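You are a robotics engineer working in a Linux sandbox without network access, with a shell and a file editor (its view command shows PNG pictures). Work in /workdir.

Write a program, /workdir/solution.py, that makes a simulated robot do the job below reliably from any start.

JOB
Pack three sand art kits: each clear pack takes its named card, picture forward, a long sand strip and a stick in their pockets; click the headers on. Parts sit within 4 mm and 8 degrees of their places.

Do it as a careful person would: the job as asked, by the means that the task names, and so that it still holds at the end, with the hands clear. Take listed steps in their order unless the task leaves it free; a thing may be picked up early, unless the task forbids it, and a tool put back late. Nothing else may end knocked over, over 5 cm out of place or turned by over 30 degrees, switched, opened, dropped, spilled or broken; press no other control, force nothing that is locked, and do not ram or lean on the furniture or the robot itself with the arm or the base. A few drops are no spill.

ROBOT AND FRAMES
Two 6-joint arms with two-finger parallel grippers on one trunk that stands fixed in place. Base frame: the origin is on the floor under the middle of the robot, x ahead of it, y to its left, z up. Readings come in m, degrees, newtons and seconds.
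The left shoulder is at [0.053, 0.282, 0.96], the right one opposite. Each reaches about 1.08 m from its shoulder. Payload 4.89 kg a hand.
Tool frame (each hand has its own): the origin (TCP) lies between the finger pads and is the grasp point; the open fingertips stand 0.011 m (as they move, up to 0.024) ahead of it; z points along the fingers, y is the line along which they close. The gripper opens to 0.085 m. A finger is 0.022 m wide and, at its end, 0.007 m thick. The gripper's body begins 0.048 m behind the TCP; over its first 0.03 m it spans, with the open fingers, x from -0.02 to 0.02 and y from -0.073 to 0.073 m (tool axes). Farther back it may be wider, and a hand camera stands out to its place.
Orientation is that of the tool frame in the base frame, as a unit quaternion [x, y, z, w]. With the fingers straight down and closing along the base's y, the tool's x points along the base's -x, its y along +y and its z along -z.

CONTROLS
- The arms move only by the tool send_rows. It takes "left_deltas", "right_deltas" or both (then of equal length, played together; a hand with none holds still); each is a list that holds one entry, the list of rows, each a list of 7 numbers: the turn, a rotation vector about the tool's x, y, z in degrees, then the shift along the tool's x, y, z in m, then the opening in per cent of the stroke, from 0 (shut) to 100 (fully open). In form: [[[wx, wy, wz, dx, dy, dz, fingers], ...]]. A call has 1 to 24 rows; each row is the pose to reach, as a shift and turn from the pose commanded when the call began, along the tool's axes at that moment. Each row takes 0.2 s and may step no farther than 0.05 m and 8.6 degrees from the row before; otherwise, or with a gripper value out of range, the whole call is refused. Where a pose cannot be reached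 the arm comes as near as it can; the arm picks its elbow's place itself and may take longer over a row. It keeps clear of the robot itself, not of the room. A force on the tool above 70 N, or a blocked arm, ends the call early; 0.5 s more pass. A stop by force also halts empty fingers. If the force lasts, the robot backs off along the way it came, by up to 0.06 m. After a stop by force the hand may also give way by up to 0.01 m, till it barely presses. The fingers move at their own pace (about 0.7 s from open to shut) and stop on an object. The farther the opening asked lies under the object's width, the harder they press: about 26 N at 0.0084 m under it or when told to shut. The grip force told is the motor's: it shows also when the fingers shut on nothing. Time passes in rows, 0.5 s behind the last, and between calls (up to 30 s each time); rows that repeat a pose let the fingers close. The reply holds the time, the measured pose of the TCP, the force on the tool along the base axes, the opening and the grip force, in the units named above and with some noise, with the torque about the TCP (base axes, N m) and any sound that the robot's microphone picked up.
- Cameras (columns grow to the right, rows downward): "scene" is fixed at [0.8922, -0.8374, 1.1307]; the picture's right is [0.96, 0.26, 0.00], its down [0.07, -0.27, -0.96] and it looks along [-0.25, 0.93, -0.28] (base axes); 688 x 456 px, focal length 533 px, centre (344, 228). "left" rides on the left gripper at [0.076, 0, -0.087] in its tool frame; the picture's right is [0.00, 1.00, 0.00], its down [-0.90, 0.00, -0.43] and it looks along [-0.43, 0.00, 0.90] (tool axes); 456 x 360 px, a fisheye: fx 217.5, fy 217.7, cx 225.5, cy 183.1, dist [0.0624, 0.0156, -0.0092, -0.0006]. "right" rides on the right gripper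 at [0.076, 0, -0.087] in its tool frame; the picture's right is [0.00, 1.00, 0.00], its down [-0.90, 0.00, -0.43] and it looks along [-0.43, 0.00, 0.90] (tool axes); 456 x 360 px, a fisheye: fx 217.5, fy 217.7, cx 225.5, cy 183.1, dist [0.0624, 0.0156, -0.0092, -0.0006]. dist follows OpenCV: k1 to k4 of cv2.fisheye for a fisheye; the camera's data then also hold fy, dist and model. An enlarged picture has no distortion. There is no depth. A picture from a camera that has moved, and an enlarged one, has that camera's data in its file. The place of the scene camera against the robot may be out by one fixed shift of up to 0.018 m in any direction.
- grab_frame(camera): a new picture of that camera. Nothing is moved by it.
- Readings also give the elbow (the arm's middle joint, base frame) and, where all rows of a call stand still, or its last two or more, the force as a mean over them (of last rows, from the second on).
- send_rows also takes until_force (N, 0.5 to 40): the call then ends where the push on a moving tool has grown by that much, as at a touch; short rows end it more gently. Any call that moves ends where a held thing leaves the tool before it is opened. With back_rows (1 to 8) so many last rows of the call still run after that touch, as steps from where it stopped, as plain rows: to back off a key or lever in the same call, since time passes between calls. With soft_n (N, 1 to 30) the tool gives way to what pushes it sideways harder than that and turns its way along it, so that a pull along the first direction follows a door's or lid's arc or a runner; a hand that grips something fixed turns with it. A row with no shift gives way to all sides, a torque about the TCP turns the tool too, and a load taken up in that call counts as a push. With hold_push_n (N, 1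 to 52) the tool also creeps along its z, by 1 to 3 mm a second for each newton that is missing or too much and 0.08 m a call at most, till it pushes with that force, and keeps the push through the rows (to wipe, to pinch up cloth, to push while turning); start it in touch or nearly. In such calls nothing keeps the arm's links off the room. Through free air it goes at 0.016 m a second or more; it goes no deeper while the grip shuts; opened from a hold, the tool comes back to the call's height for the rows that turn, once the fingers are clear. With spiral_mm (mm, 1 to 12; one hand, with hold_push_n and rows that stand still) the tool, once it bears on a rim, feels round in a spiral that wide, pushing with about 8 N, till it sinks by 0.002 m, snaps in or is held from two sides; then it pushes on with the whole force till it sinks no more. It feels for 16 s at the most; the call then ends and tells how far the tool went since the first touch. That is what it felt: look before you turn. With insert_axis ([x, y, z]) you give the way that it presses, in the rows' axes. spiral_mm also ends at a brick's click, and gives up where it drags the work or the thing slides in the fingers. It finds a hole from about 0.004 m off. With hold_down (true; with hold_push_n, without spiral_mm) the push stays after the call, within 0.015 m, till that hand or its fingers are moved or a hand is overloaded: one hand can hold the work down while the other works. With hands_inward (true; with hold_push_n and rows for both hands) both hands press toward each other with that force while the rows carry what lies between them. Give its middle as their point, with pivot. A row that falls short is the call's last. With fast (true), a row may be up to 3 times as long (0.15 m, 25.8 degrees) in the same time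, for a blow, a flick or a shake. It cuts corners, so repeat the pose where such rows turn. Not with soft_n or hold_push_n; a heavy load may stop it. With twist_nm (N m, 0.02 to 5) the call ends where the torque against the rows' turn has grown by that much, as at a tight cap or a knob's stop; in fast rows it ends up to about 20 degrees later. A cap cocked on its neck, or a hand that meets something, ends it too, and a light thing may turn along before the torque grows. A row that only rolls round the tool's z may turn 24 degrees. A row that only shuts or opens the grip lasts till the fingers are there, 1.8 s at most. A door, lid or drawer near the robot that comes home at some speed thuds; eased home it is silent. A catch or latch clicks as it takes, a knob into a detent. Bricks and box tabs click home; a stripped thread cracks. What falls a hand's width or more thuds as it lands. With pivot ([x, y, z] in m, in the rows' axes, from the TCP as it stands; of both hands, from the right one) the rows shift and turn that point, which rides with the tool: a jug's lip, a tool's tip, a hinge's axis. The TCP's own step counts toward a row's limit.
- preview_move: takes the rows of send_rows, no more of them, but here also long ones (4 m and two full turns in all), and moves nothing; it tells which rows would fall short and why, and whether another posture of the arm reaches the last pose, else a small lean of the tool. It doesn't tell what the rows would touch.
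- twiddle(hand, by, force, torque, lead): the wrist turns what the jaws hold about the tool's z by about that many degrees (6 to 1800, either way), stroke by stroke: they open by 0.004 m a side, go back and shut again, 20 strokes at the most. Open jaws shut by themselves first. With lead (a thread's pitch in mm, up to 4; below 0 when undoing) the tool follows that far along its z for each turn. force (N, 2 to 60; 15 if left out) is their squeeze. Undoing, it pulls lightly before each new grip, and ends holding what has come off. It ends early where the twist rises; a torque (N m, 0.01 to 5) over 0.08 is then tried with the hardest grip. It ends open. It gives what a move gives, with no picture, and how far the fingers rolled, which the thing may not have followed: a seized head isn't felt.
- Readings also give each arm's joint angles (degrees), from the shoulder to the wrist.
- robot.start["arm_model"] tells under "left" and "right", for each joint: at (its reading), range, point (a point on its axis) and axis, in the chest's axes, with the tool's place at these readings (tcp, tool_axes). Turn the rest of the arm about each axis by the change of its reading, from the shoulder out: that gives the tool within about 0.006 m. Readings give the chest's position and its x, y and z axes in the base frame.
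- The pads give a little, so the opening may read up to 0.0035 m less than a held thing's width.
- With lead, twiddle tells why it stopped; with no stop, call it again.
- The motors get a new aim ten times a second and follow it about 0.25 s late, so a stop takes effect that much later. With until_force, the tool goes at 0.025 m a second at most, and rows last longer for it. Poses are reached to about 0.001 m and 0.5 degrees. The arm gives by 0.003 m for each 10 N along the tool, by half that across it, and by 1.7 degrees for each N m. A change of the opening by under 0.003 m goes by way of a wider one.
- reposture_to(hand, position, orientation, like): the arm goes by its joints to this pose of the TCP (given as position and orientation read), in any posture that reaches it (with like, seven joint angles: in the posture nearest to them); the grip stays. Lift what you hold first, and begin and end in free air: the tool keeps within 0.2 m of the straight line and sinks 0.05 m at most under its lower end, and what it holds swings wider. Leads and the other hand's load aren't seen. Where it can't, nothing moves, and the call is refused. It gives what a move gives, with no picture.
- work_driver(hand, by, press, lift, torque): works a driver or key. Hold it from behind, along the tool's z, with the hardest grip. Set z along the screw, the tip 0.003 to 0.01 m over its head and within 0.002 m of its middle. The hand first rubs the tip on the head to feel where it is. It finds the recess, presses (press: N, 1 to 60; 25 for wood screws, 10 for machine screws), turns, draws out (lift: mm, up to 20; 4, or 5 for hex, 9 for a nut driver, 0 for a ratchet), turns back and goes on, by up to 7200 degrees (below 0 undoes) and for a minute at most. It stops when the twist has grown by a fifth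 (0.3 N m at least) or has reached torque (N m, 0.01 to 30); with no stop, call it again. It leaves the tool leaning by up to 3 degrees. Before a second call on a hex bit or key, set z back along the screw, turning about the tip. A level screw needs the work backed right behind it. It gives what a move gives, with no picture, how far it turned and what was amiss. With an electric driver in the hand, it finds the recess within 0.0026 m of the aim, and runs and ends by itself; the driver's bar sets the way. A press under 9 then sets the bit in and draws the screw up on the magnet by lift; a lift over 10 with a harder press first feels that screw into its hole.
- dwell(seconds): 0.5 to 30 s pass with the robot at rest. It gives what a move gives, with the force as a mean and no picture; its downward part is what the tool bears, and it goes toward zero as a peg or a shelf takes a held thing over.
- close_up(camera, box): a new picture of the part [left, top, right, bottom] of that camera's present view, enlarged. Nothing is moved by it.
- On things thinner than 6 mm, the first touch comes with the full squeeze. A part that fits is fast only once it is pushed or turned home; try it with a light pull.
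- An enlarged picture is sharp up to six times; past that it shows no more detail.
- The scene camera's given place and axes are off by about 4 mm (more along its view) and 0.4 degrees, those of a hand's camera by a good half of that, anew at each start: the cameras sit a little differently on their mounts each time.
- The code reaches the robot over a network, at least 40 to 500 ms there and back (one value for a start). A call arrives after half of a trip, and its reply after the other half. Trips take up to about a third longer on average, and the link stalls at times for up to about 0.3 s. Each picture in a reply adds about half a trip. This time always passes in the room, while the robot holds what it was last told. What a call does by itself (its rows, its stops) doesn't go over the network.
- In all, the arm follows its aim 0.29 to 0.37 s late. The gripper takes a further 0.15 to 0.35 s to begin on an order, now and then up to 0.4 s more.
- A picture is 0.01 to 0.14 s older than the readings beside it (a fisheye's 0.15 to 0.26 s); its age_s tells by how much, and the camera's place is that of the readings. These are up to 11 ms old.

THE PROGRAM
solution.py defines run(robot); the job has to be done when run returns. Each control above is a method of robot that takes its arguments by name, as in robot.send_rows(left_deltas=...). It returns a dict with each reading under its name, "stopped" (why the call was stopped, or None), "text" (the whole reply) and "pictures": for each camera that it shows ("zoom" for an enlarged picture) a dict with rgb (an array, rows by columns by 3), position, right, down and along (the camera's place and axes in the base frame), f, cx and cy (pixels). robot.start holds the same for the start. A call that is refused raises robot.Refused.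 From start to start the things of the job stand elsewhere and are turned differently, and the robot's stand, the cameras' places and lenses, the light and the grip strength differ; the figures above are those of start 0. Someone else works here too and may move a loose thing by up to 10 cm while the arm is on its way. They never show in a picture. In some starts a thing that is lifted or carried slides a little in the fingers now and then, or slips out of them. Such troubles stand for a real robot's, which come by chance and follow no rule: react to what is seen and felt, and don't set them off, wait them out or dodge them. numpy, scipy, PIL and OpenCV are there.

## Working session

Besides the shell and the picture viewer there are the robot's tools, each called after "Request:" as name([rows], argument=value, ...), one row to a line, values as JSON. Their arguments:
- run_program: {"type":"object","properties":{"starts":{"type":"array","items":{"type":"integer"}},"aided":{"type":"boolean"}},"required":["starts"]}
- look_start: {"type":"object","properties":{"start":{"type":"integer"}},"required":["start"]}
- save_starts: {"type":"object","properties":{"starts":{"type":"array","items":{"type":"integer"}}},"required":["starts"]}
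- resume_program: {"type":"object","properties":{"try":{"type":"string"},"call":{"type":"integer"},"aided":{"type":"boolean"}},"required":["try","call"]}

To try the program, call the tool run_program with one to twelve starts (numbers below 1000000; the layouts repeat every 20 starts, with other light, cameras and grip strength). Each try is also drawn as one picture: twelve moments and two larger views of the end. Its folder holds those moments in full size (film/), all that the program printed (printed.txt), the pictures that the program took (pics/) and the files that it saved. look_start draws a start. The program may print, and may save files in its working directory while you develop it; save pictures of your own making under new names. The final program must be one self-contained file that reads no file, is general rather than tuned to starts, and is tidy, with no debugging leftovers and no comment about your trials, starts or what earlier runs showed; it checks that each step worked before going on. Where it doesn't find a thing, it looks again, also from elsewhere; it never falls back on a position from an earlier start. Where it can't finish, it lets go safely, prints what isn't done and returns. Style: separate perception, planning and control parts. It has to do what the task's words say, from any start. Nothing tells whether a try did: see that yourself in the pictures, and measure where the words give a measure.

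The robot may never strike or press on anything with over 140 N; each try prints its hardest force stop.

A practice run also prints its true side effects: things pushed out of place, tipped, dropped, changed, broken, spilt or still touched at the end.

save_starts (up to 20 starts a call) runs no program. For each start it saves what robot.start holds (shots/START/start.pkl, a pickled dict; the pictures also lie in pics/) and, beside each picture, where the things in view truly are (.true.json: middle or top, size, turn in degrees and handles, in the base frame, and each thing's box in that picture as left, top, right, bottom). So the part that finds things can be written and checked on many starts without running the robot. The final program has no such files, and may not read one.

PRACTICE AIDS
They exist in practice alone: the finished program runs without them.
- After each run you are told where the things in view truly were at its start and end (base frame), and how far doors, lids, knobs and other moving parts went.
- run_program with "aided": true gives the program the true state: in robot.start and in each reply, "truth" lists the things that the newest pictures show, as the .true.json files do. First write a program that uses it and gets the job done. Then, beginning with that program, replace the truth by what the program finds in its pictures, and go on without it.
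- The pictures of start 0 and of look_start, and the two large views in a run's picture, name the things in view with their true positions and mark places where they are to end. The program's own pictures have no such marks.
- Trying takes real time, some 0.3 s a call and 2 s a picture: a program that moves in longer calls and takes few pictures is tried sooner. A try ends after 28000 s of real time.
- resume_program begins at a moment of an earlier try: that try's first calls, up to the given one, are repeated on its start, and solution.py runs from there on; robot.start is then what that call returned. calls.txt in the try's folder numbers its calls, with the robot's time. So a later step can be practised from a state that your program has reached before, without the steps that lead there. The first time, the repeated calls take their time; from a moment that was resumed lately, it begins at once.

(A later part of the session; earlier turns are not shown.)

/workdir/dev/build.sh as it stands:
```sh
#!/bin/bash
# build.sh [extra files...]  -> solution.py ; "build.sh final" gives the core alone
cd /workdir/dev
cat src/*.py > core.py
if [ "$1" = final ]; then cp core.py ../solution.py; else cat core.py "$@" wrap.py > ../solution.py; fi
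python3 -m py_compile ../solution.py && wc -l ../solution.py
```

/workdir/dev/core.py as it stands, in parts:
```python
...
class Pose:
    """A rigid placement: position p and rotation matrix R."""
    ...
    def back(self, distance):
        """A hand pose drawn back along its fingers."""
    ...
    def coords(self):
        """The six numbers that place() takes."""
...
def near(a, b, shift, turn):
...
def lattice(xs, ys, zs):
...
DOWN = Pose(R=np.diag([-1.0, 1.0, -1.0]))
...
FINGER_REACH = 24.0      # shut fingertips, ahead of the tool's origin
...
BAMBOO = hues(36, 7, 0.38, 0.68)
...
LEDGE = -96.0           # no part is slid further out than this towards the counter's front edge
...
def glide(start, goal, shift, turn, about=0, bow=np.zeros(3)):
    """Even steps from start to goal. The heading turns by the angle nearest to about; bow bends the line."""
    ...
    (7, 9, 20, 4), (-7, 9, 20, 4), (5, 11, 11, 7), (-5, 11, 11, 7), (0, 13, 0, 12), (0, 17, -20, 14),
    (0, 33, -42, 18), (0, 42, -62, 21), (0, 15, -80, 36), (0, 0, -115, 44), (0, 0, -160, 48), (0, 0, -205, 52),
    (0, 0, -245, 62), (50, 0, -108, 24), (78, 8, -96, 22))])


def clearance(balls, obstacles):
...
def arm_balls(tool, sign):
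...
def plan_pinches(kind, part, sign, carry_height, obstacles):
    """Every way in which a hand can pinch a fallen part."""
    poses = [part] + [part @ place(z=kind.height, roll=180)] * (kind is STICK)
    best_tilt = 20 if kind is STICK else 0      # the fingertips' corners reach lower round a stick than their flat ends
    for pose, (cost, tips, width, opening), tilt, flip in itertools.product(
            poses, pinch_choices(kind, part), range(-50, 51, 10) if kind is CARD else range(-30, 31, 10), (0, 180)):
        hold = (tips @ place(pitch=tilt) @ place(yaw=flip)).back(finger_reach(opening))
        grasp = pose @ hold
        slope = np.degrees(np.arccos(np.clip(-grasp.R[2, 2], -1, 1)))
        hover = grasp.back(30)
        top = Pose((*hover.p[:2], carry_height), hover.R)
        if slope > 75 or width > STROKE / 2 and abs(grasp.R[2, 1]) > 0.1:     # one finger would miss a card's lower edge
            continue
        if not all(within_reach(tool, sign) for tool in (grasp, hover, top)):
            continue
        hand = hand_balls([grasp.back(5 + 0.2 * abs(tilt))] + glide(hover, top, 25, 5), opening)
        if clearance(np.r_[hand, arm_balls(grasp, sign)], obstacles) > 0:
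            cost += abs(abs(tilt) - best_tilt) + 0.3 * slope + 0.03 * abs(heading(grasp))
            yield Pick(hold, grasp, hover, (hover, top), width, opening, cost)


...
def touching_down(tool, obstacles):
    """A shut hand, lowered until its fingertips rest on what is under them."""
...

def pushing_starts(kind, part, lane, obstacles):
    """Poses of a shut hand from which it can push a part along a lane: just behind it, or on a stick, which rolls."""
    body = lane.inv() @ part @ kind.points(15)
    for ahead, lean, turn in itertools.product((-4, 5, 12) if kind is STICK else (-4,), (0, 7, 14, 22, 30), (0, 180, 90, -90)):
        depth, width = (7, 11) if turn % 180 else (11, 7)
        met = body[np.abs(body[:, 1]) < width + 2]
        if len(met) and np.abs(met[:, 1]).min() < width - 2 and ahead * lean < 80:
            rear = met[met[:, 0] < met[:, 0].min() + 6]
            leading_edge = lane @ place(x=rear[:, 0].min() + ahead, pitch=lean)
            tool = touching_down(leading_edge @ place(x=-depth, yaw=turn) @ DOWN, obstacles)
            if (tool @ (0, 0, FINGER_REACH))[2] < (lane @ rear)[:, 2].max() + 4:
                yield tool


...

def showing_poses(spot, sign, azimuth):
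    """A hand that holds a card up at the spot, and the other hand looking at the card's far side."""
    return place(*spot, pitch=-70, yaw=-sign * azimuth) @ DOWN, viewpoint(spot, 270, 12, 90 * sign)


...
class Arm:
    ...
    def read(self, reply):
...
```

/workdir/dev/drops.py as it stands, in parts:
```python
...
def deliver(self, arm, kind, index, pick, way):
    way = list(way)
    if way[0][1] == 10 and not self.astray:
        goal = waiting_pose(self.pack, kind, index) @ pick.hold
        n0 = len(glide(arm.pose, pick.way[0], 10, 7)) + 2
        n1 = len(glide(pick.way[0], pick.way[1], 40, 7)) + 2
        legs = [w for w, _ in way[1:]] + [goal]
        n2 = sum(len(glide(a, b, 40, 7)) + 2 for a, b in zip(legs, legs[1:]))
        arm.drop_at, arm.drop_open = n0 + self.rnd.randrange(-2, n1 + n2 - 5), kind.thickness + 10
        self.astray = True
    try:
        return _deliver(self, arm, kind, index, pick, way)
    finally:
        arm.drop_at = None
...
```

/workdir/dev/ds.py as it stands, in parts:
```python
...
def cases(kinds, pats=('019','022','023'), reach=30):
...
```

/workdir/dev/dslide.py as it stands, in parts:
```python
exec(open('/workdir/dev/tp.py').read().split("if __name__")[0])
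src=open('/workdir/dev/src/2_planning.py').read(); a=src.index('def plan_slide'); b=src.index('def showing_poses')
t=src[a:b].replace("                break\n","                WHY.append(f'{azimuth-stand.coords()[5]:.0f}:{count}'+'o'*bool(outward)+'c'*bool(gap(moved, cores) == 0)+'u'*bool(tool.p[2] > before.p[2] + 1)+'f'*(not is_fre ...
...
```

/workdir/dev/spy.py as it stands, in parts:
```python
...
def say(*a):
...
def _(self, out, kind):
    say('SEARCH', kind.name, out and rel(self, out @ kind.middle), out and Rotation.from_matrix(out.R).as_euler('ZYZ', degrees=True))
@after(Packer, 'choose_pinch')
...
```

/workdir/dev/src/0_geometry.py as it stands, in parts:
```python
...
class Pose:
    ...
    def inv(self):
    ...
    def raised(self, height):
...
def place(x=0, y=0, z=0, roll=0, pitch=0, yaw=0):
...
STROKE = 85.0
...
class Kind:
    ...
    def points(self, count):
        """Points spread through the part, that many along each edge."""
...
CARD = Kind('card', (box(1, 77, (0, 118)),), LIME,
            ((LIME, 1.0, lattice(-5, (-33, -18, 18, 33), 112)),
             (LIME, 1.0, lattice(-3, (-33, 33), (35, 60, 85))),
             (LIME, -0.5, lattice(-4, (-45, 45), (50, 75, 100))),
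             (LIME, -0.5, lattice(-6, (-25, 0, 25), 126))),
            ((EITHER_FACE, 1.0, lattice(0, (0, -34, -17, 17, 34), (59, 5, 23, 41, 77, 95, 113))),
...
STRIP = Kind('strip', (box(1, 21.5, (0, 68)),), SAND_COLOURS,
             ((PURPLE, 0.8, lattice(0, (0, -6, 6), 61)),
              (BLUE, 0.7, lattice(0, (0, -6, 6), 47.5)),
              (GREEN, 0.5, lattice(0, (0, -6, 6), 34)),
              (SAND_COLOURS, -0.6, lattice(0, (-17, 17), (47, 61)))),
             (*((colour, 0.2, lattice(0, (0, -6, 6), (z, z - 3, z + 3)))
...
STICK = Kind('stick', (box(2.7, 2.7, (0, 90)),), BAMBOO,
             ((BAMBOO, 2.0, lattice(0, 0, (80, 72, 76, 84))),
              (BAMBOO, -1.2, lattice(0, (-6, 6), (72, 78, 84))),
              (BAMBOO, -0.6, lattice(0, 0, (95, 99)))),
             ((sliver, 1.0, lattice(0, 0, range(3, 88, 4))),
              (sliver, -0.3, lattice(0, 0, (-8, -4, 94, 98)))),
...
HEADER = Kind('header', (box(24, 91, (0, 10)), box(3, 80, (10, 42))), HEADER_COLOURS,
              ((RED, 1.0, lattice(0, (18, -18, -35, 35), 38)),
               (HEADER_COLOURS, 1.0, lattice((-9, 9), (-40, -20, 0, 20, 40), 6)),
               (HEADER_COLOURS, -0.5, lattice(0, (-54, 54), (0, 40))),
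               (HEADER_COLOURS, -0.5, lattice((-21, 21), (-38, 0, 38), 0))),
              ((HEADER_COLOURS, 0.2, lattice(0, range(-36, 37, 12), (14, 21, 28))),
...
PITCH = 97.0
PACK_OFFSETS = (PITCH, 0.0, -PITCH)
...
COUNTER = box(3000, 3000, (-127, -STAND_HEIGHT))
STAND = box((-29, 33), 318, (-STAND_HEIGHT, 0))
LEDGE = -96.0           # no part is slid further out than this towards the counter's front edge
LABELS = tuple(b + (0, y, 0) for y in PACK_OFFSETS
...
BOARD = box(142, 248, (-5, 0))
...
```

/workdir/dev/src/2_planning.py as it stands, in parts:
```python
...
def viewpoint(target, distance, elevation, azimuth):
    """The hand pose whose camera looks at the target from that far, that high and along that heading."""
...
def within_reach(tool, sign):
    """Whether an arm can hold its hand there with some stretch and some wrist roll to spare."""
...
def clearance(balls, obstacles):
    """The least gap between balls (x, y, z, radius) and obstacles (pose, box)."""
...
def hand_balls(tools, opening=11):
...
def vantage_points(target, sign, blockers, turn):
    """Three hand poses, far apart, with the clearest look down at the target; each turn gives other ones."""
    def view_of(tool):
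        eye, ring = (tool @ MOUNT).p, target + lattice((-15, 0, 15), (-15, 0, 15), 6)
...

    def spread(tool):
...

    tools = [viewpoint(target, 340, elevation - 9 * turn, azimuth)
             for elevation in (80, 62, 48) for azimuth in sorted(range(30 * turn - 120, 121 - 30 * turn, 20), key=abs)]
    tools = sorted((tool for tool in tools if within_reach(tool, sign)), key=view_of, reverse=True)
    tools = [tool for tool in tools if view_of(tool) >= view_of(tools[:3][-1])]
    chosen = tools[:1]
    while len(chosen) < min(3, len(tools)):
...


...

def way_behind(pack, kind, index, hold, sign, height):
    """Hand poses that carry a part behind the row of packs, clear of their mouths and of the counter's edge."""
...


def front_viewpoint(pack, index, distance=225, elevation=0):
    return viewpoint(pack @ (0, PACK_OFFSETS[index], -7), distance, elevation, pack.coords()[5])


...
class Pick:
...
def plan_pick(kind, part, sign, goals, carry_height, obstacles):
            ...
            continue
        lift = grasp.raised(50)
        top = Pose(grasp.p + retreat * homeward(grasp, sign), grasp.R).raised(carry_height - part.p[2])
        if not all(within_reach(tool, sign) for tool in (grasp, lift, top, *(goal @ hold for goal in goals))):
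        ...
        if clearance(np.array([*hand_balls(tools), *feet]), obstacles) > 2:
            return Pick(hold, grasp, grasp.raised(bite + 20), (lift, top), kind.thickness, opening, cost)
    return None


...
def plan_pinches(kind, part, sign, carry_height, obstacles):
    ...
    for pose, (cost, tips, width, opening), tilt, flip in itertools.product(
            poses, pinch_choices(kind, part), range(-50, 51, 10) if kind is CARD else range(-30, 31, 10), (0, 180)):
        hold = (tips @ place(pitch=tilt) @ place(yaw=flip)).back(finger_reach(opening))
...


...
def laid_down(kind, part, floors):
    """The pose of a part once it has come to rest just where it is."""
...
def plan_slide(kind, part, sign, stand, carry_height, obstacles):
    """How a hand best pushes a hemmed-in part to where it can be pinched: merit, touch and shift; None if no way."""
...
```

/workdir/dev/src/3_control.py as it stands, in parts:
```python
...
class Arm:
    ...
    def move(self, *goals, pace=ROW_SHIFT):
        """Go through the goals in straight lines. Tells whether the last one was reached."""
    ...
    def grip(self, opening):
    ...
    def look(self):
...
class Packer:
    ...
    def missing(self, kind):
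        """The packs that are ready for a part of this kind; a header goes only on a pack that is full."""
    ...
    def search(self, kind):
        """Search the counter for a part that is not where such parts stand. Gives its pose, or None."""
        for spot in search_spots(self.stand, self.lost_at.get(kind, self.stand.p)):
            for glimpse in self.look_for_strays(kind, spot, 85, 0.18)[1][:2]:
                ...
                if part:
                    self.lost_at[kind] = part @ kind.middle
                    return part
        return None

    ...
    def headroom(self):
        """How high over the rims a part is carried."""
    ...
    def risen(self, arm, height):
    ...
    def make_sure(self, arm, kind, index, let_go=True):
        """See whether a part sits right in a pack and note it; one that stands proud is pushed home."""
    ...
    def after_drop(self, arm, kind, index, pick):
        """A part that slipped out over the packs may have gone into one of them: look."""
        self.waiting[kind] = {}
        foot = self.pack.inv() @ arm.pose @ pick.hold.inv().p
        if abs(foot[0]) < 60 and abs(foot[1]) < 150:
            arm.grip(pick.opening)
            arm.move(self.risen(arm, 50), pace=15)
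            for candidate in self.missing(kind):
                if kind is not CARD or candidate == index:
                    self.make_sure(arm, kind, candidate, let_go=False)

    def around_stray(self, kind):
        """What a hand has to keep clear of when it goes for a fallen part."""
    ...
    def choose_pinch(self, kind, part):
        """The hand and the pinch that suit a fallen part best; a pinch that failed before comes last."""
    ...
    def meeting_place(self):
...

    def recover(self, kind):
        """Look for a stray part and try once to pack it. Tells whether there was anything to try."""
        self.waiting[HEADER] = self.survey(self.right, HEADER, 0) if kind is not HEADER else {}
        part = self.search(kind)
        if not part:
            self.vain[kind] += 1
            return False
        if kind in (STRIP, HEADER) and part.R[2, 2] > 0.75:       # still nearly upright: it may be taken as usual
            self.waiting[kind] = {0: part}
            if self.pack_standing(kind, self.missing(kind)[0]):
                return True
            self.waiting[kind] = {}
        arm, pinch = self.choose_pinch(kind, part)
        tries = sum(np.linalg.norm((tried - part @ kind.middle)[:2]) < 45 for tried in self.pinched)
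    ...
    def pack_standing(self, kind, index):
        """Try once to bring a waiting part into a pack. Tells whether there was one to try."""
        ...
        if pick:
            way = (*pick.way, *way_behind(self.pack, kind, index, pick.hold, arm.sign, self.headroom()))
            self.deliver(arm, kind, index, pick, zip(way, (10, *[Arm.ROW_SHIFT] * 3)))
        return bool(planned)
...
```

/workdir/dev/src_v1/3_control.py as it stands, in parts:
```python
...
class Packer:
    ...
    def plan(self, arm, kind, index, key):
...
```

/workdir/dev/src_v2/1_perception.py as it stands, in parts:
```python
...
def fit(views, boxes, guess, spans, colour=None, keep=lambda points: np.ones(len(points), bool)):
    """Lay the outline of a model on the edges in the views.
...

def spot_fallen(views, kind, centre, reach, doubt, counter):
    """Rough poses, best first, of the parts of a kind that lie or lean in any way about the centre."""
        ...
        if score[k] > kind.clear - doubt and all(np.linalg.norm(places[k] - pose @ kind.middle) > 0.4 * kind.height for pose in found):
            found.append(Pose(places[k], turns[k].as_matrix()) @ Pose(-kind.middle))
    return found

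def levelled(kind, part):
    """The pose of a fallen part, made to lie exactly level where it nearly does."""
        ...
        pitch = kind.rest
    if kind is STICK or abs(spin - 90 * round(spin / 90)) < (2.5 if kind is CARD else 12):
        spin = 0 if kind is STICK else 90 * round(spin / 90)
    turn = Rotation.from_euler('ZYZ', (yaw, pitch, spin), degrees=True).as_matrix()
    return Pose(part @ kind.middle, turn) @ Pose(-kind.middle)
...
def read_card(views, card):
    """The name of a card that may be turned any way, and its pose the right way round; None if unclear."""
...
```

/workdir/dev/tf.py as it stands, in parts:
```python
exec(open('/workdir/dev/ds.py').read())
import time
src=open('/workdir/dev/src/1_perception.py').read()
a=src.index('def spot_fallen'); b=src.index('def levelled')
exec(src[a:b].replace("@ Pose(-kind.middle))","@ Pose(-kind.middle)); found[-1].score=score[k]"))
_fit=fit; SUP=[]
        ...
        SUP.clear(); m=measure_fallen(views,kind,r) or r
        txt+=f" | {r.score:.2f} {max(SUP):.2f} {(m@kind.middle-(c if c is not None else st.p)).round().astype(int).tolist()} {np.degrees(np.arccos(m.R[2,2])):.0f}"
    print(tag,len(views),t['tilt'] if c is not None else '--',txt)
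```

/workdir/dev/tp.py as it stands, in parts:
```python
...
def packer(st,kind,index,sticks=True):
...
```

```bash
cd /workdir/dev; cat > t2.py <<'E'
exec(open('/workdir/dev/ds.py').read())
src=open('/workdir/dev/src/1_perception.py').read()
a=src.index('def spot_fallen'); b=src.index('def levelled')
exec(src[a:b].replace("@ Pose(-kind.middle))","@ Pose(-kind.middle)); found[-1].score=score[k]"))
for tag,kind,views,centre,T,st in cases(['stick'],('028','027','026')):
    found=spot_fallen(views,kind,centre,30,0.25,st.p[2]-27)
    if not found: continue
    t=min(T,key=lambda t:np.linalg.norm(np.array(t['centre'])*1000-centre),default=None)
    c=np.array(t['centre'])*1000 if t and np.linalg.norm(np.array(t['centre'])*1000-centre)<25 else None
    r=found[0]; txt=f'{r.score:.2f}'
    for col in (BAMBOO,sliver,None):
        m,s=fit(views,kind.boxes,r,(3,3,1,4,4,0),col); txt+=f' {s:.2f}'+(str((m@kind.middle-c).round().astype(int).tolist()).replace(' ','') if c is not None and col is not None else '')
    print(tag,t['tilt'] if c is not None else '--',txt)
E
python3 t2.py | awk '{printf "%s;  ", $0; if (NR%2==0) print ""}'
```

```text
300.1 90 1.00 0.91[2,0,0] 0.91[2,0,0] 0.95;  300.2 90 1.00 0.88[1,0,-1] 0.90[0,0,-1] 0.90;  
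300.3 90 1.00 0.91[1,2,-1] 0.94[0,2,-1] 0.95;  300.4 90 1.00 0.93[0,3,-1] 0.93[0,3,-1] 0.95;  
300.5 90 1.00 0.92[17,4,-1] 0.94[16,4,-1] 0.96;  300.6 90 1.00 0.91[18,4,-1] 0.94[18,4,-1] 0.96;  
301.1 90 0.95 0.67[-1,-2,-2] 0.65[-1,-2,-2] 0.76;  301.2 19 0.67 0.38[0,-4,-1] 0.56[0,-7,-2] 0.69;  
301.3 19 0.72 0.44[0,-2,-2] 0.53[0,-2,-2] 0.64;  301.4 -- 0.60 0.55 0.54 0.67;  
303.1 90 1.00 0.90[0,-1,-2] 0.89[0,-1,-2] 0.95;  304.1 34 1.00 0.65[0,1,1] 0.82[0,0,1] 0.84;  
307.1 90 1.00 0.77[-1,0,1] 0.77[-1,0,1] 0.78;  307.2 -- 0.55 0.39 0.36 0.66;  
307.3 -- 0.73 0.72 0.63 0.70;  307.4 -- 0.64 0.34 0.41 0.44;  
307.8 -- 0.77 0.42 0.43 0.75;  308.1 90 1.00 0.72[0,-1,3] 0.73[0,-1,3] 0.76;  
308.2 70 0.95 0.50[-1,1,2] 0.55[-1,1,2] 0.68;  308.3 70 1.00 0.65[-1,0,2] 0.63[0,0,1] 0.84;  
308.4 70 1.00 0.72[0,0,1] 0.78[0,0,1] 0.84;  308.5 70 1.00 0.72[0,0,1] 0.77[0,0,1] 0.84;  
308.6 70 0.95 0.50[1,0,1] 0.55[1,0,1] 0.68;  308.7 70 0.92 0.75[1,0,0] 0.75[1,0,1] 0.82;  
308.8 83 0.97 0.79[1,-3,-3] 0.81[1,-3,-3] 0.84;  312.1 -- 0.58 0.41 0.38 0.66;  
312.2 90 0.64 0.54[1,-1,-1] 0.49[1,-1,-2] 0.67;  312.3 -- 0.62 0.52 0.56 0.58;  
312.4 -- 0.75 0.52 0.41 0.65;  312.5 -- 0.75 0.60 0.56 0.77;  
312.6 90 0.74 0.65[0,-1,-2] 0.54[1,-1,-2] 0.76;  312.13 90 0.99 0.78[-1,-1,0] 0.65[-1,-1,0] 0.81;  
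267.1 90 1.00 0.89[0,1,1] 0.90[0,1,1] 0.93;  267.2 90 1.00 0.81[-4,7,1] 0.83[-4,7,0] 0.83;  
273.1 90 1.00 0.94[1,2,-2] 0.94[1,2,-2] 0.95;  273.2 3 0.63 0.51[1,0,6] 0.50[1,0,6] 0.71;  
273.3 90 1.00 0.92[1,1,-1] 0.91[1,1,-1] 0.95;  273.4 77 0.88 0.58[0,0,-2] 0.56[0,0,-2] 0.76;  
280.1 90 0.88 0.57[-1,1,1] 0.58[-1,1,1] 0.62;  280.2 -- 0.68 0.46 0.50 0.71;  
280.3 94 1.00 0.78[-1,1,1] 0.81[-1,0,1] 0.78;  280.4 90 1.00 0.88[-1,1,-1] 0.89[-1,1,-1] 0.89;  
280.5 90 1.00 0.93[19,5,0] 0.93[19,5,0] 0.95;  
```

```bash
cd /workdir/dev; cp -r src src_v3; python3 - <<'E'
def sub(p, *pairs):
    s=open(p).read()
    for a,b in pairs:
        assert s.count(a)==1,(p,a,s.count(a))
        s=s.replace(a,b)
    open(p,'w').write(s)
open('sub.py','w').write('''def sub(p, *pairs):
    p='/workdir/dev/'+p; s=open(p).read()
    for a,b in pairs:
        assert s.count(a)==1,(p,a,s.count(a))
        s=s.replace(a,b)
    open(p,'w').write(s)
G,P1,P2,C='src/0_geometry.py','src/1_perception.py','src/2_planning.py','src/3_control.py'
''')
s=open('src/2_planning.py').read()
a=s.index('def way_behind'); b=s.index('def front_viewpoint')
sub('src/2_planning.py',(s[a:b],'''def way_in_front(level, kind, index, pick, sign, height):
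    """Hand poses that carry a part along the front of the packs, clear of their mouths.

    level is the pack's frame without its lean. A tall part leans towards the packs, so that it
    would topple away from the counter's edge if it were lost.
    """
    def leaning(tool):
        foot = Pose((tool @ pick.hold.inv()).p, level.R)
        tools = (foot @ place(pitch=lean) @ foot.inv() @ tool for lean in ((12, 8, 4) if kind is not HEADER else ()))
        return next((leaned for leaned in tools if within_reach(leaned, sign)), tool)

    lane = [level @ Pose((LANE, y, height)) @ pick.hold for y in (sign * 1.8 * PITCH, PACK_OFFSETS[index] + kind.pocket[1])]
    return [pick.way[0], *map(leaning, (pick.way[1], *lane))]


'''),
('''        lift = grasp.raised(50)
''','''        hover, lift = (Pose(grasp.p + height * part.R[:, 2], grasp.R) for height in (bite + 20, 50))
'''),
("Pick(hold, grasp, grasp.raised(bite + 20), (lift, top)","Pick(hold, grasp, hover, (lift, top)"),
("range(-50, 51, 10) if kind is CARD else range(-30, 31, 10)","range(-50, 51, 10) if kind is CARD else range(-40, 41, 10)"),
('''    tools = [viewpoint(target, 340, elevation - 9 * turn, azimuth)
             for elevation in (80, 62, 48) for azimuth in sorted(range(30 * turn - 120, 121 - 30 * turn, 20), key=abs)]
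    tools = sorted((tool for tool in tools if within_reach(tool, sign)), key=view_of, reverse=True)
''','''    elevations, widest = (((80, 62, 48), 120), ((58, 45, 34), 60))[turn % 2]
    tools = [viewpoint(target, 340, elevation, azimuth)
             for elevation in elevations for azimuth in sorted(range(-widest, widest + 1, 20), key=abs)]
    tools = [tool for tool in tools if within_reach(tool, sign) and clearance(hand_balls([tool], STROKE), blockers) > 12]
    tools.sort(key=view_of, reverse=True)
'''),
("with the clearest look down at the target; each turn gives other ones","with the clearest look down at the target; every other turn gives lower ones"))
sub('src/0_geometry.py',("LEDGE = -96.0 ","LANE = -47.0            # parts are carried this far in front of the packs\nLEDGE = -96.0 "))
sub('src/1_perception.py',('''    if kind is STICK or abs(spin - 90 * round(spin / 90)) < (2.5 if kind is CARD else 12):
        spin = 0 if kind is STICK else 90 * round(spin / 90)
''','''    if kind is STICK:       # it has no faces and no top: if it is steep, it is taken to stand as the others do
        yaw, pitch = (yaw, pitch) if pitch <= 90 else (yaw + 180, 180 - pitch)
        spin = -yaw if pitch < 40 else 0
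    elif abs(spin - 90 * round(spin / 90)) < (2.5 if kind is CARD else 12):
        spin = 90 * round(spin / 90)
'''))
sub('src/3_control.py',
('''            way = (*pick.way, *way_behind(self.pack, kind, index, pick.hold, arm.sign, self.headroom()))
''','''            way = way_in_front(Pose(self.pack.p, self.stand.R), kind, index, pick, arm.sign, self.headroom())
'''),
('''Gives its pose, or None."""
        for spot in search_spots''','''Gives its pose and the views of it, or None."""
        for spot in search_spots'''),
('''                    self.lost_at[kind] = part @ kind.middle
                    return part
''','''                    self.lost_at[kind] = part @ kind.middle
                    return part, views
'''),
('''        part = self.search(kind)
        if not part:
            self.vain[kind] += 1
            return False
        if kind in (STRIP, HEADER) and part.R[2, 2] > 0.75:       # still nearly upright: it may be taken as usual
            self.waiting[kind] = {0: part}
            if self.pack_standing(kind, self.missing(kind)[0]):
                return True
            self.waiting[kind] = {}
''','''        found = self.search(kind)
        if not found:
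            self.vain[kind] += 1
            return False
        part, views = found
        if self.pack_upright(kind, part, views):
            return True
'''),
('''    def recover(self, kind):
''','''    def pack_upright(self, kind, part, views):
        """A stray part that is still nearly upright may be taken as usual. Tells whether that was tried."""
        key, index = 0, self.missing(kind)[0]
        if kind is CARD:
            key, part = read_card(views, part) or (None, part)
            index = self.names.index(key) if key else None
        self.waiting[kind] = {key: part}
        tried = part.R[2, 2] > 0.75 and index in self.missing(kind) and self.pack_standing(kind, index)
        self.waiting[kind] = {}
        return tried

    def recover(self, kind):
'''),
('''        foot = self.pack.inv() @ arm.pose @ pick.hold.inv().p
        if abs(foot[0]) < 60 and abs(foot[1]) < 150:
            arm.grip(pick.opening)
            arm.move(self.risen(arm, 50), pace=15)
            for candidate in self.missing(kind):
                if kind is not CARD or candidate == index:
                    self.make_sure(arm, kind, candidate, let_go=False)
''','''        x, y, z = self.pack.inv() @ arm.pose @ pick.hold.inv().p
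        if abs(x) < 30 and abs(y - PACK_OFFSETS[index]) < PITCH / 2 and z > kind.pocket[2] - 10:
            arm.grip(pick.opening)
            arm.move(self.risen(arm, 50), pace=15)
            self.make_sure(arm, kind, index, let_go=False)
'''),
("A part that slipped out over the packs may have gone into one of them: look.","A part that slipped out over its pack may have gone in: look."))
sub('spy.py',("say('SEARCH', kind.name, out and","out = out and out[0]\n    say('SEARCH', kind.name, out and"))
E
cat > syn.py <<'E'
exec(open('/workdir/dev/tp.py').read().split("if __name__")[0])
rng=np.random.default_rng(1)
kind=globals()[sys.argv[1].upper()]; N=int(sys.argv[2]); zone=sys.argv[3] if len(sys.argv)>3 else 'front'
res=[]
while len(res)<N:
    st=place(rng.choice((660,710,760,810)),rng.choice((-85,15,115)),787)
    pk=packer(st,kind,2,kind is not STRIP or zone=='gap'); obs=pk.around_stray(kind)
    floors=[o for o in obs if o[1] is COUNTER or o[1] is BOARD]; things=[o for o in obs if o[1] is not COUNTER and o[1] is not BOARD]
    x,y,yaw=rng.uniform(-105,-30),rng.uniform(-160,200 if kind is CARD else 130),rng.uniform(0,360)
    if zone=='gap': x,y,yaw=rng.uniform(-50,40),rng.uniform(-184,-159),rng.choice((0,180))+rng.normal()*6
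    part=laid_down(kind,st@place(x,y,0,pitch=90,yaw=yaw)@Pose(-kind.middle),floors)
    body=part@kind.points(9)
    if clearance(np.c_[body,np.zeros(len(body))],things)<0.3: continue
    arm,pick=pk.choose_pinch(kind,part); r='p'
    if not pick:
        S=[s for sign in (1,-1) if (s:=plan_slide(kind,part,sign,pk.stand,pk.meeting_place()[2],obs))]
        m=max((s[0] for s in S),default=None)
        r='N' if m is None else 'S' if m>5 else 's'
        if r!='S': print(r,st.p[:2],round(x),round(y),round((yaw+90)%180-90),end=' | ')
    res.append(r)
print('\n',kind.name,zone,{r:res.count(r) for r in set(res)})
E
(python3 syn.py stick 40; python3 syn.py strip 40; python3 syn.py stick 12 gap ) > a.txt 2>&1 & (python3 syn.py header 40; python3 syn.py card 30; python3 syn.py strip 8 gap) > b.txt 2>&1; wait; cat a.txt b.txt
```

```text
N [760. 115.] -51 -3 -80 | N [710.  15.] -41 12 -86 | s [660. -85.] -44 38 -77 | N [660. 115.] -47 69 -87 | N [810.  15.] -46 -74 -83 | N [760. -85.] -41 -124 84 | N [710. 115.] -50 15 -76 | 
 stick front {'p': 31, 'S': 2, 'N': 6, 's': 1}
s [760. 115.] -51 -3 -80 | s [760. -85.] -58 -50 81 | N [660. 115.] -47 69 -87 | N [810.  15.] -46 -74 -83 | s [710. 115.] -50 15 -76 | 
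 strip front {'S': 1, 'N': 2, 's': 3, 'p': 34}
N [710.  15.] -22 -173 3 | N [710. -85.] -25 -180 1 | N [660.  15.] 29 -172 -2 | N [810. -85.] -25 -179 5 | N [760. 115.] -12 -169 2 | N [810. 115.] -16 -176 3 | N [760. -85.] -12 -181 0 | N [760. -85.] 7 -164 7 | N [710. -85.] 10 -173 4 | 
 stick gap {'p': 3, 'N': 9}

 header front {'S': 1, 'p': 39}
N [810. -85.] -75 -87 -86 | N [710. -85.] -82 -68 89 | 
 card front {'p': 28, 'N': 2}
N [760.  15.] -43 -172 0 | N [660.  15.] -28 -172 2 | N [710.  15.] 3 -171 -2 | N [760. 115.] 5 -171 0 | N [810. 115.] -37 -170 -2 | N [760. 115.] -36 -171 -3 | N [710.  15.] -6 -171 -2 | N [810.  15.] -38 -171 2 | 
 strip gap {'N': 8}
```

```bash
cd /workdir/dev; python3 - <<'E'
exec(open('sub.py').read())
s=open(P2).read()
a=s.index('def pushing_starts'); b=s.index('def showing_poses')
sub(P2,(s[a:b],'''def pushing_starts(kind, part, lane, turns, obstacles):
    """Poses of a shut hand just behind a part on a lane, or on a stick, which rolls; each with the point that it pushes."""
    body = lane.inv() @ part @ kind.points(15)
    for ahead, turn in itertools.product((-3, 9, 19) if kind is STICK else (-3,), turns):
        tip = FINGERTIP @ turn.R.T @ lane.R
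        tip -= tip[tip[:, 2] < tip[:, 2].min() + 1].mean(0)
        met = body[np.abs(body[:, 1]) < np.abs(tip[tip[:, 2] < 2, 1]).max() - 2]
        if len(met) and (ahead < 0 or turn.R[2, 2] < -0.99):
            point = met[np.argmin(met[:, 0] + 0.1 * np.abs(met[:, 1]))]
            lead = tip[tip[:, 2] < np.ptp(met[:, 2]) + 1, 0].max()
            tool = touching_down(Pose(lane @ (tip[0] + (point[0] + ahead - lead, 0, 0)) - turn @ FINGERTIP[0], turn.R), obstacles)
            if (tool @ FINGERTIP)[:, 2].min() < (lane @ point)[2] + 2:
                yield tool, lane @ point


def shoved(kind, part, point, shift):
    """A lying part after one of its points was moved a little: it slides and turns in the easiest way."""
    middle, radius = part @ kind.middle, 0.3 * kind.height
    lever = np.cross((0, 0, 1), point - middle) / radius
    slide = (shift - lever * (lever @ shift) / (1 + lever @ lever)) * (1, 1, 0)
    return Pose(middle + slide) @ place(yaw=np.degrees(lever @ slide / radius)) @ Pose(-middle) @ part


def pushed(kind, part, point, step, walls):
    """Poses of a lying part whose point is pushed on step by step, until it jams or turns off the fingertips."""
    start, touched, body = part, part.inv() @ point, kind.points(7)
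    while near(start, part, np.inf, 50):
        point = point + step
        for _ in range(6):
            part = shoved(kind, part, part @ touched, point - part @ touched)
            inside = [(pose, corners, local) for pose, corners in walls for local in pose.inv() @ part @ body
                      if np.all((corners[0] < local) & (local < corners[1]))]
            exits = [(pose @ local, pose.R @ min(((face - local) * axis for face in corners for axis in np.eye(3)[:2]), key=np.linalg.norm))
                     for pose, corners, local in inside]
            deepest = max(exits, key=lambda way_out: np.linalg.norm(way_out[1]), default=(point, np.zeros(3)))
            if np.linalg.norm(deepest[1]) < 1:
                break
            part = shoved(kind, part, *deepest)
        else:
            return
        yield part


def plan_slide(kind, part, sign, stand, carry_height, obstacles):
    """How a hand best pushes a part to where it is easier to pinch: merit, touch and shift; None if no way."""
    middle = part @ kind.middle
    floors = [(pose, corners) for pose, corners in obstacles if corners is COUNTER or corners is BOARD]
    things = [(pose, corners) for pose, corners in obstacles if corners is not COUNTER and corners is not BOARD]
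    walls = [(pose, corners + [[2], [-2]]) for pose, corners in things if np.ptp(corners, axis=0).min() > 6]
    ledge = min(LEDGE + 18 * (kind is CARD), (stand.inv() @ middle)[0] - 1)
    turns = [Pose(R=stand.R) @ place(yaw=yaw) @ place(0, 0, 0, *lean * np.array(axis)) @ DOWN for lean in (0, 5, 12, 22, 32, 44)
             for axis in ((1, 0), (-1, 0), (0, 1), (0, -1))[:4 if lean else 1] for yaw in (0, 180, 90, -90, 45, -45, 135, -135)]
    turns = [turn for turn in turns if within_reach(Pose(middle, turn.R).back(FINGER_REACH), sign)]
    merits = {}

    def is_free(tool):
        return clearance(hand_balls([tool.raised(3)], 0), things) > 0.5 and within_reach(tool, sign) \\
            and clearance(arm_balls(tool, sign), things) > 0

    def merit(pose):
        cell = tuple(np.r_[pose @ kind.middle, 50 * pose.R[:2, 2]] // 12)
        if cell not in merits:
            pinches = itertools.islice(plan_pinches(kind, pose, sign, carry_height, obstacles), 16)
            room = clearance(np.c_[pose @ lattice(0, 0, (0.3 * kind.height, 0.7 * kind.height)), (0, 0)], things)
            merits[cell] = len(list(pinches)) + 0.1 * min(room, 60)
        return merits[cell]

    def strokes(lane):
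        starts = ((tool, point) for tool, point in pushing_starts(kind, part, lane, turns, obstacles)
                  if is_free(tool) and all(is_free(tool.back(30).raised(height)) for height in range(0, 201, 40)))
        for start, point in itertools.islice(starts, 1):
            centred, step = abs((lane.inv() @ middle)[1]) < 5, lane.R @ (5, 0, 0)
            for count, moved in zip(range(1, 21), pushed(kind, part, middle if centred else point, step, walls)):
                tool = touching_down(Pose(count * step) @ start, obstacles)
                if (stand.inv() @ moved @ kind.middle)[0] < ledge or tool.p[2] > start.p[2] + 1 or not is_free(tool):
                    break
                if count % 3 == 0:
                    doubt = 0.15 * count + 4 * (1 + start.R[2, 2]) + 2 * (not centred)
                    yield merit(laid_down(kind, moved, floors)) - doubt, start, (count + 0.6) * step

    plans = []
    for aside in (0, 12, -12, 24, -24, 36, -36):
        for azimuth in stand.coords()[5] + np.arange(0, 360, 30):
            plans += strokes(place(*middle, yaw=azimuth) @ place(y=aside))
        if any(worth > 14 for worth, _, _ in plans):
            break
    if not plans:
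        return None
    worth, tool, shift = max(plans, key=lambda plan: plan[0])
    hover = tool.back(30)
    return worth, Pick(Pose(), tool, hover, (hover, Pose((*hover.p[:2], carry_height), hover.R)), 0, 0), shift


'''),
("(0, 0, -115, 44)","(0, 0, -115, 41)"),
("(0, 0, -245, 62), (50, 0, -108, 24), (78, 8, -96, 22))])\n","(0, 0, -245, 62), (50, 0, -108, 24), (78, 8, -96, 22))])\nFINGERTIP = lattice((-11, 11), (-7, 7), FINGER_REACH - np.array((0, 6, 14, 24)))        # the edges of the shut fingers\n"),
('''        hand = hand_balls([grasp.back(5 + 0.2 * abs(tilt))] + glide(hover, top, 25, 5), opening)
        if clearance(np.r_[hand, arm_balls(grasp, sign)], obstacles) > 0:
''','''        if (clearance(np.r_[hand_balls([grasp.back(5 + 0.2 * abs(tilt))], opening), arm_balls(grasp, sign)], obstacles) > 0
                and clearance(hand_balls(glide(hover, top, 25, 5), opening), obstacles) > 0):
'''))
E
sed -i "s/if r!='S': print(r,st.p\[:2\],round(x),round(y),round((yaw+90)%180-90),end=' | ')/b=max(S,key=lambda s:s[0],default=None); print(r,int(st.p[0]),round(x),round(y),round((yaw+90)%180-90),b and f'{b[2][:2].round()} l{np.degrees(np.arccos(min(1,-b[1].grasp.R[2,2]))):.0f}',f'{time.time()-t0:.0f}s',end=' | ')/; s/    arm,pick=pk.choose_pinch(kind,part); r='p'/    t0=time.time(); arm,pick=pk.choose_pinch(kind,part); r='p'/" syn.py
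(python3 syn.py stick 40; python3 syn.py strip 40 ) > a.txt 2>&1 & (python3 syn.py header 40; python3 syn.py card 30; python3 syn.py stick 6 gap) > b.txt 2>&1; wait; cat a.txt b.txt
```

```text
S 760 -51 -3 -80 [-48.   0.] l32 14s | S 710 -41 12 -86 [-48.   0.] l5 5s | S 710 -67 -12 -89 [-29.  16.] l5 17s | S 660 -44 38 -77 [-48.   0.] l5 6s | S 760 -58 -50 81 [-33.   0.] l12 19s | S 660 -47 69 -87 [-42. -24.] l5 13s | S 810 -46 -74 -83 [-42. -24.] l5 8s | S 760 -41 -124 84 [-33.   0.] l5 8s | S 710 -50 15 -76 [-42. -24.] l5 12s | 
 stick front {'p': 31, 'S': 9}
S 760 -51 -3 -80 [-29.  16.] l22 23s | S 710 -67 -12 -89 [-29.  16.] l22 12s | S 760 -58 -50 81 [-33.   0.] l32 7s | S 660 -47 69 -87 [-29. -17.] l22 12s | S 810 -46 -74 -83 [-42. -24.] l22 23s | S 710 -50 15 -76 [ 0. 63.] l0 16s | 
 strip front {'p': 34, 'S': 6}
S 710 -73 11 9 [-24. -42.] l12 26s | 
 header front {'p': 39, 'S': 1}
S 810 -75 -87 -86 [-17. -29.] l0 84s | S 710 -82 -68 89 [ 24. -42.] l0 86s | 
 card front {'p': 28, 'S': 2}
S 710 -22 -173 3 [-42. -24.] l5 15s | s 710 -25 -180 1 [16.  9.] l5 8s | S 660 29 -172 -2 [81. 46.] l12 13s | 
 stick gap {'p': 3, 'S': 2, 's': 1}
```

```bash
cd /workdir/dev; python3 - <<'E'
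exec(open('sub.py').read())
s=open(P2).read()
a=s.index('def pushed('); b=s.index('def plan_slide')
sub(P2,(s[a:b],'''def way_out(points, walls):
    """Of the points that are inside a wall, the deepest and the shortest level shift that frees it."""
    ways = [(points[0], np.zeros(3))]
    for pose, corners in walls:
        local = pose.inv() @ points
        for point in local[np.all((corners[0] < local) & (local < corners[1]), axis=1)]:
            shifts = ((face - point) * axis for face in corners for axis in np.eye(3)[:2])
            ways.append((pose @ point, pose.R @ min(shifts, key=np.linalg.norm)))
    return max(ways, key=lambda way: np.linalg.norm(way[1]))


def pushed(kind, part, point, step, walls):
    """Poses of a lying part whose point is pushed on step by step, until it jams or turns off the fingertips."""
    start, touched, body = part, part.inv() @ point, kind.points(5)
    while near(start, part, np.inf, 50):
        point = point + step
        for _ in range(6):
            part = shoved(kind, part, part @ touched, point - part @ touched)
            caught, shift = way_out(part @ body, walls)
            if np.linalg.norm(shift) < 1:
                break
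            part = shoved(kind, part, caught, shift)
        else:
            return
        yield part


'''),
("""        return clearance(hand_balls([tool.raised(3)], 0), things) > 0.5 and within_reach(tool, sign) \\
            and clearance(arm_balls(tool, sign), things) > 0
""","""        return (clearance(hand_balls([tool.raised(3)], 0), things) > 0.5
                and within_reach(tool, sign) and clearance(arm_balls(tool, sign), things) > 0)
"""))
sub('drops.py',("self.rnd.randrange(-2, n1 + n2 - 5)","self.rnd.randrange(1, n1 + n2 - 5)"),("> 4200","> 4800"))
E
python3 syn.py card 30; cd ..; dev/build.sh spy.py drops.py
```

```text
S 810 -75 -87 -86 [-17. -29.] l0 39s | S 710 -82 -68 89 [ 24. -42.] l0 50s | 
 card front {'S': 2, 'p': 28}
1966 ../solution.py
```

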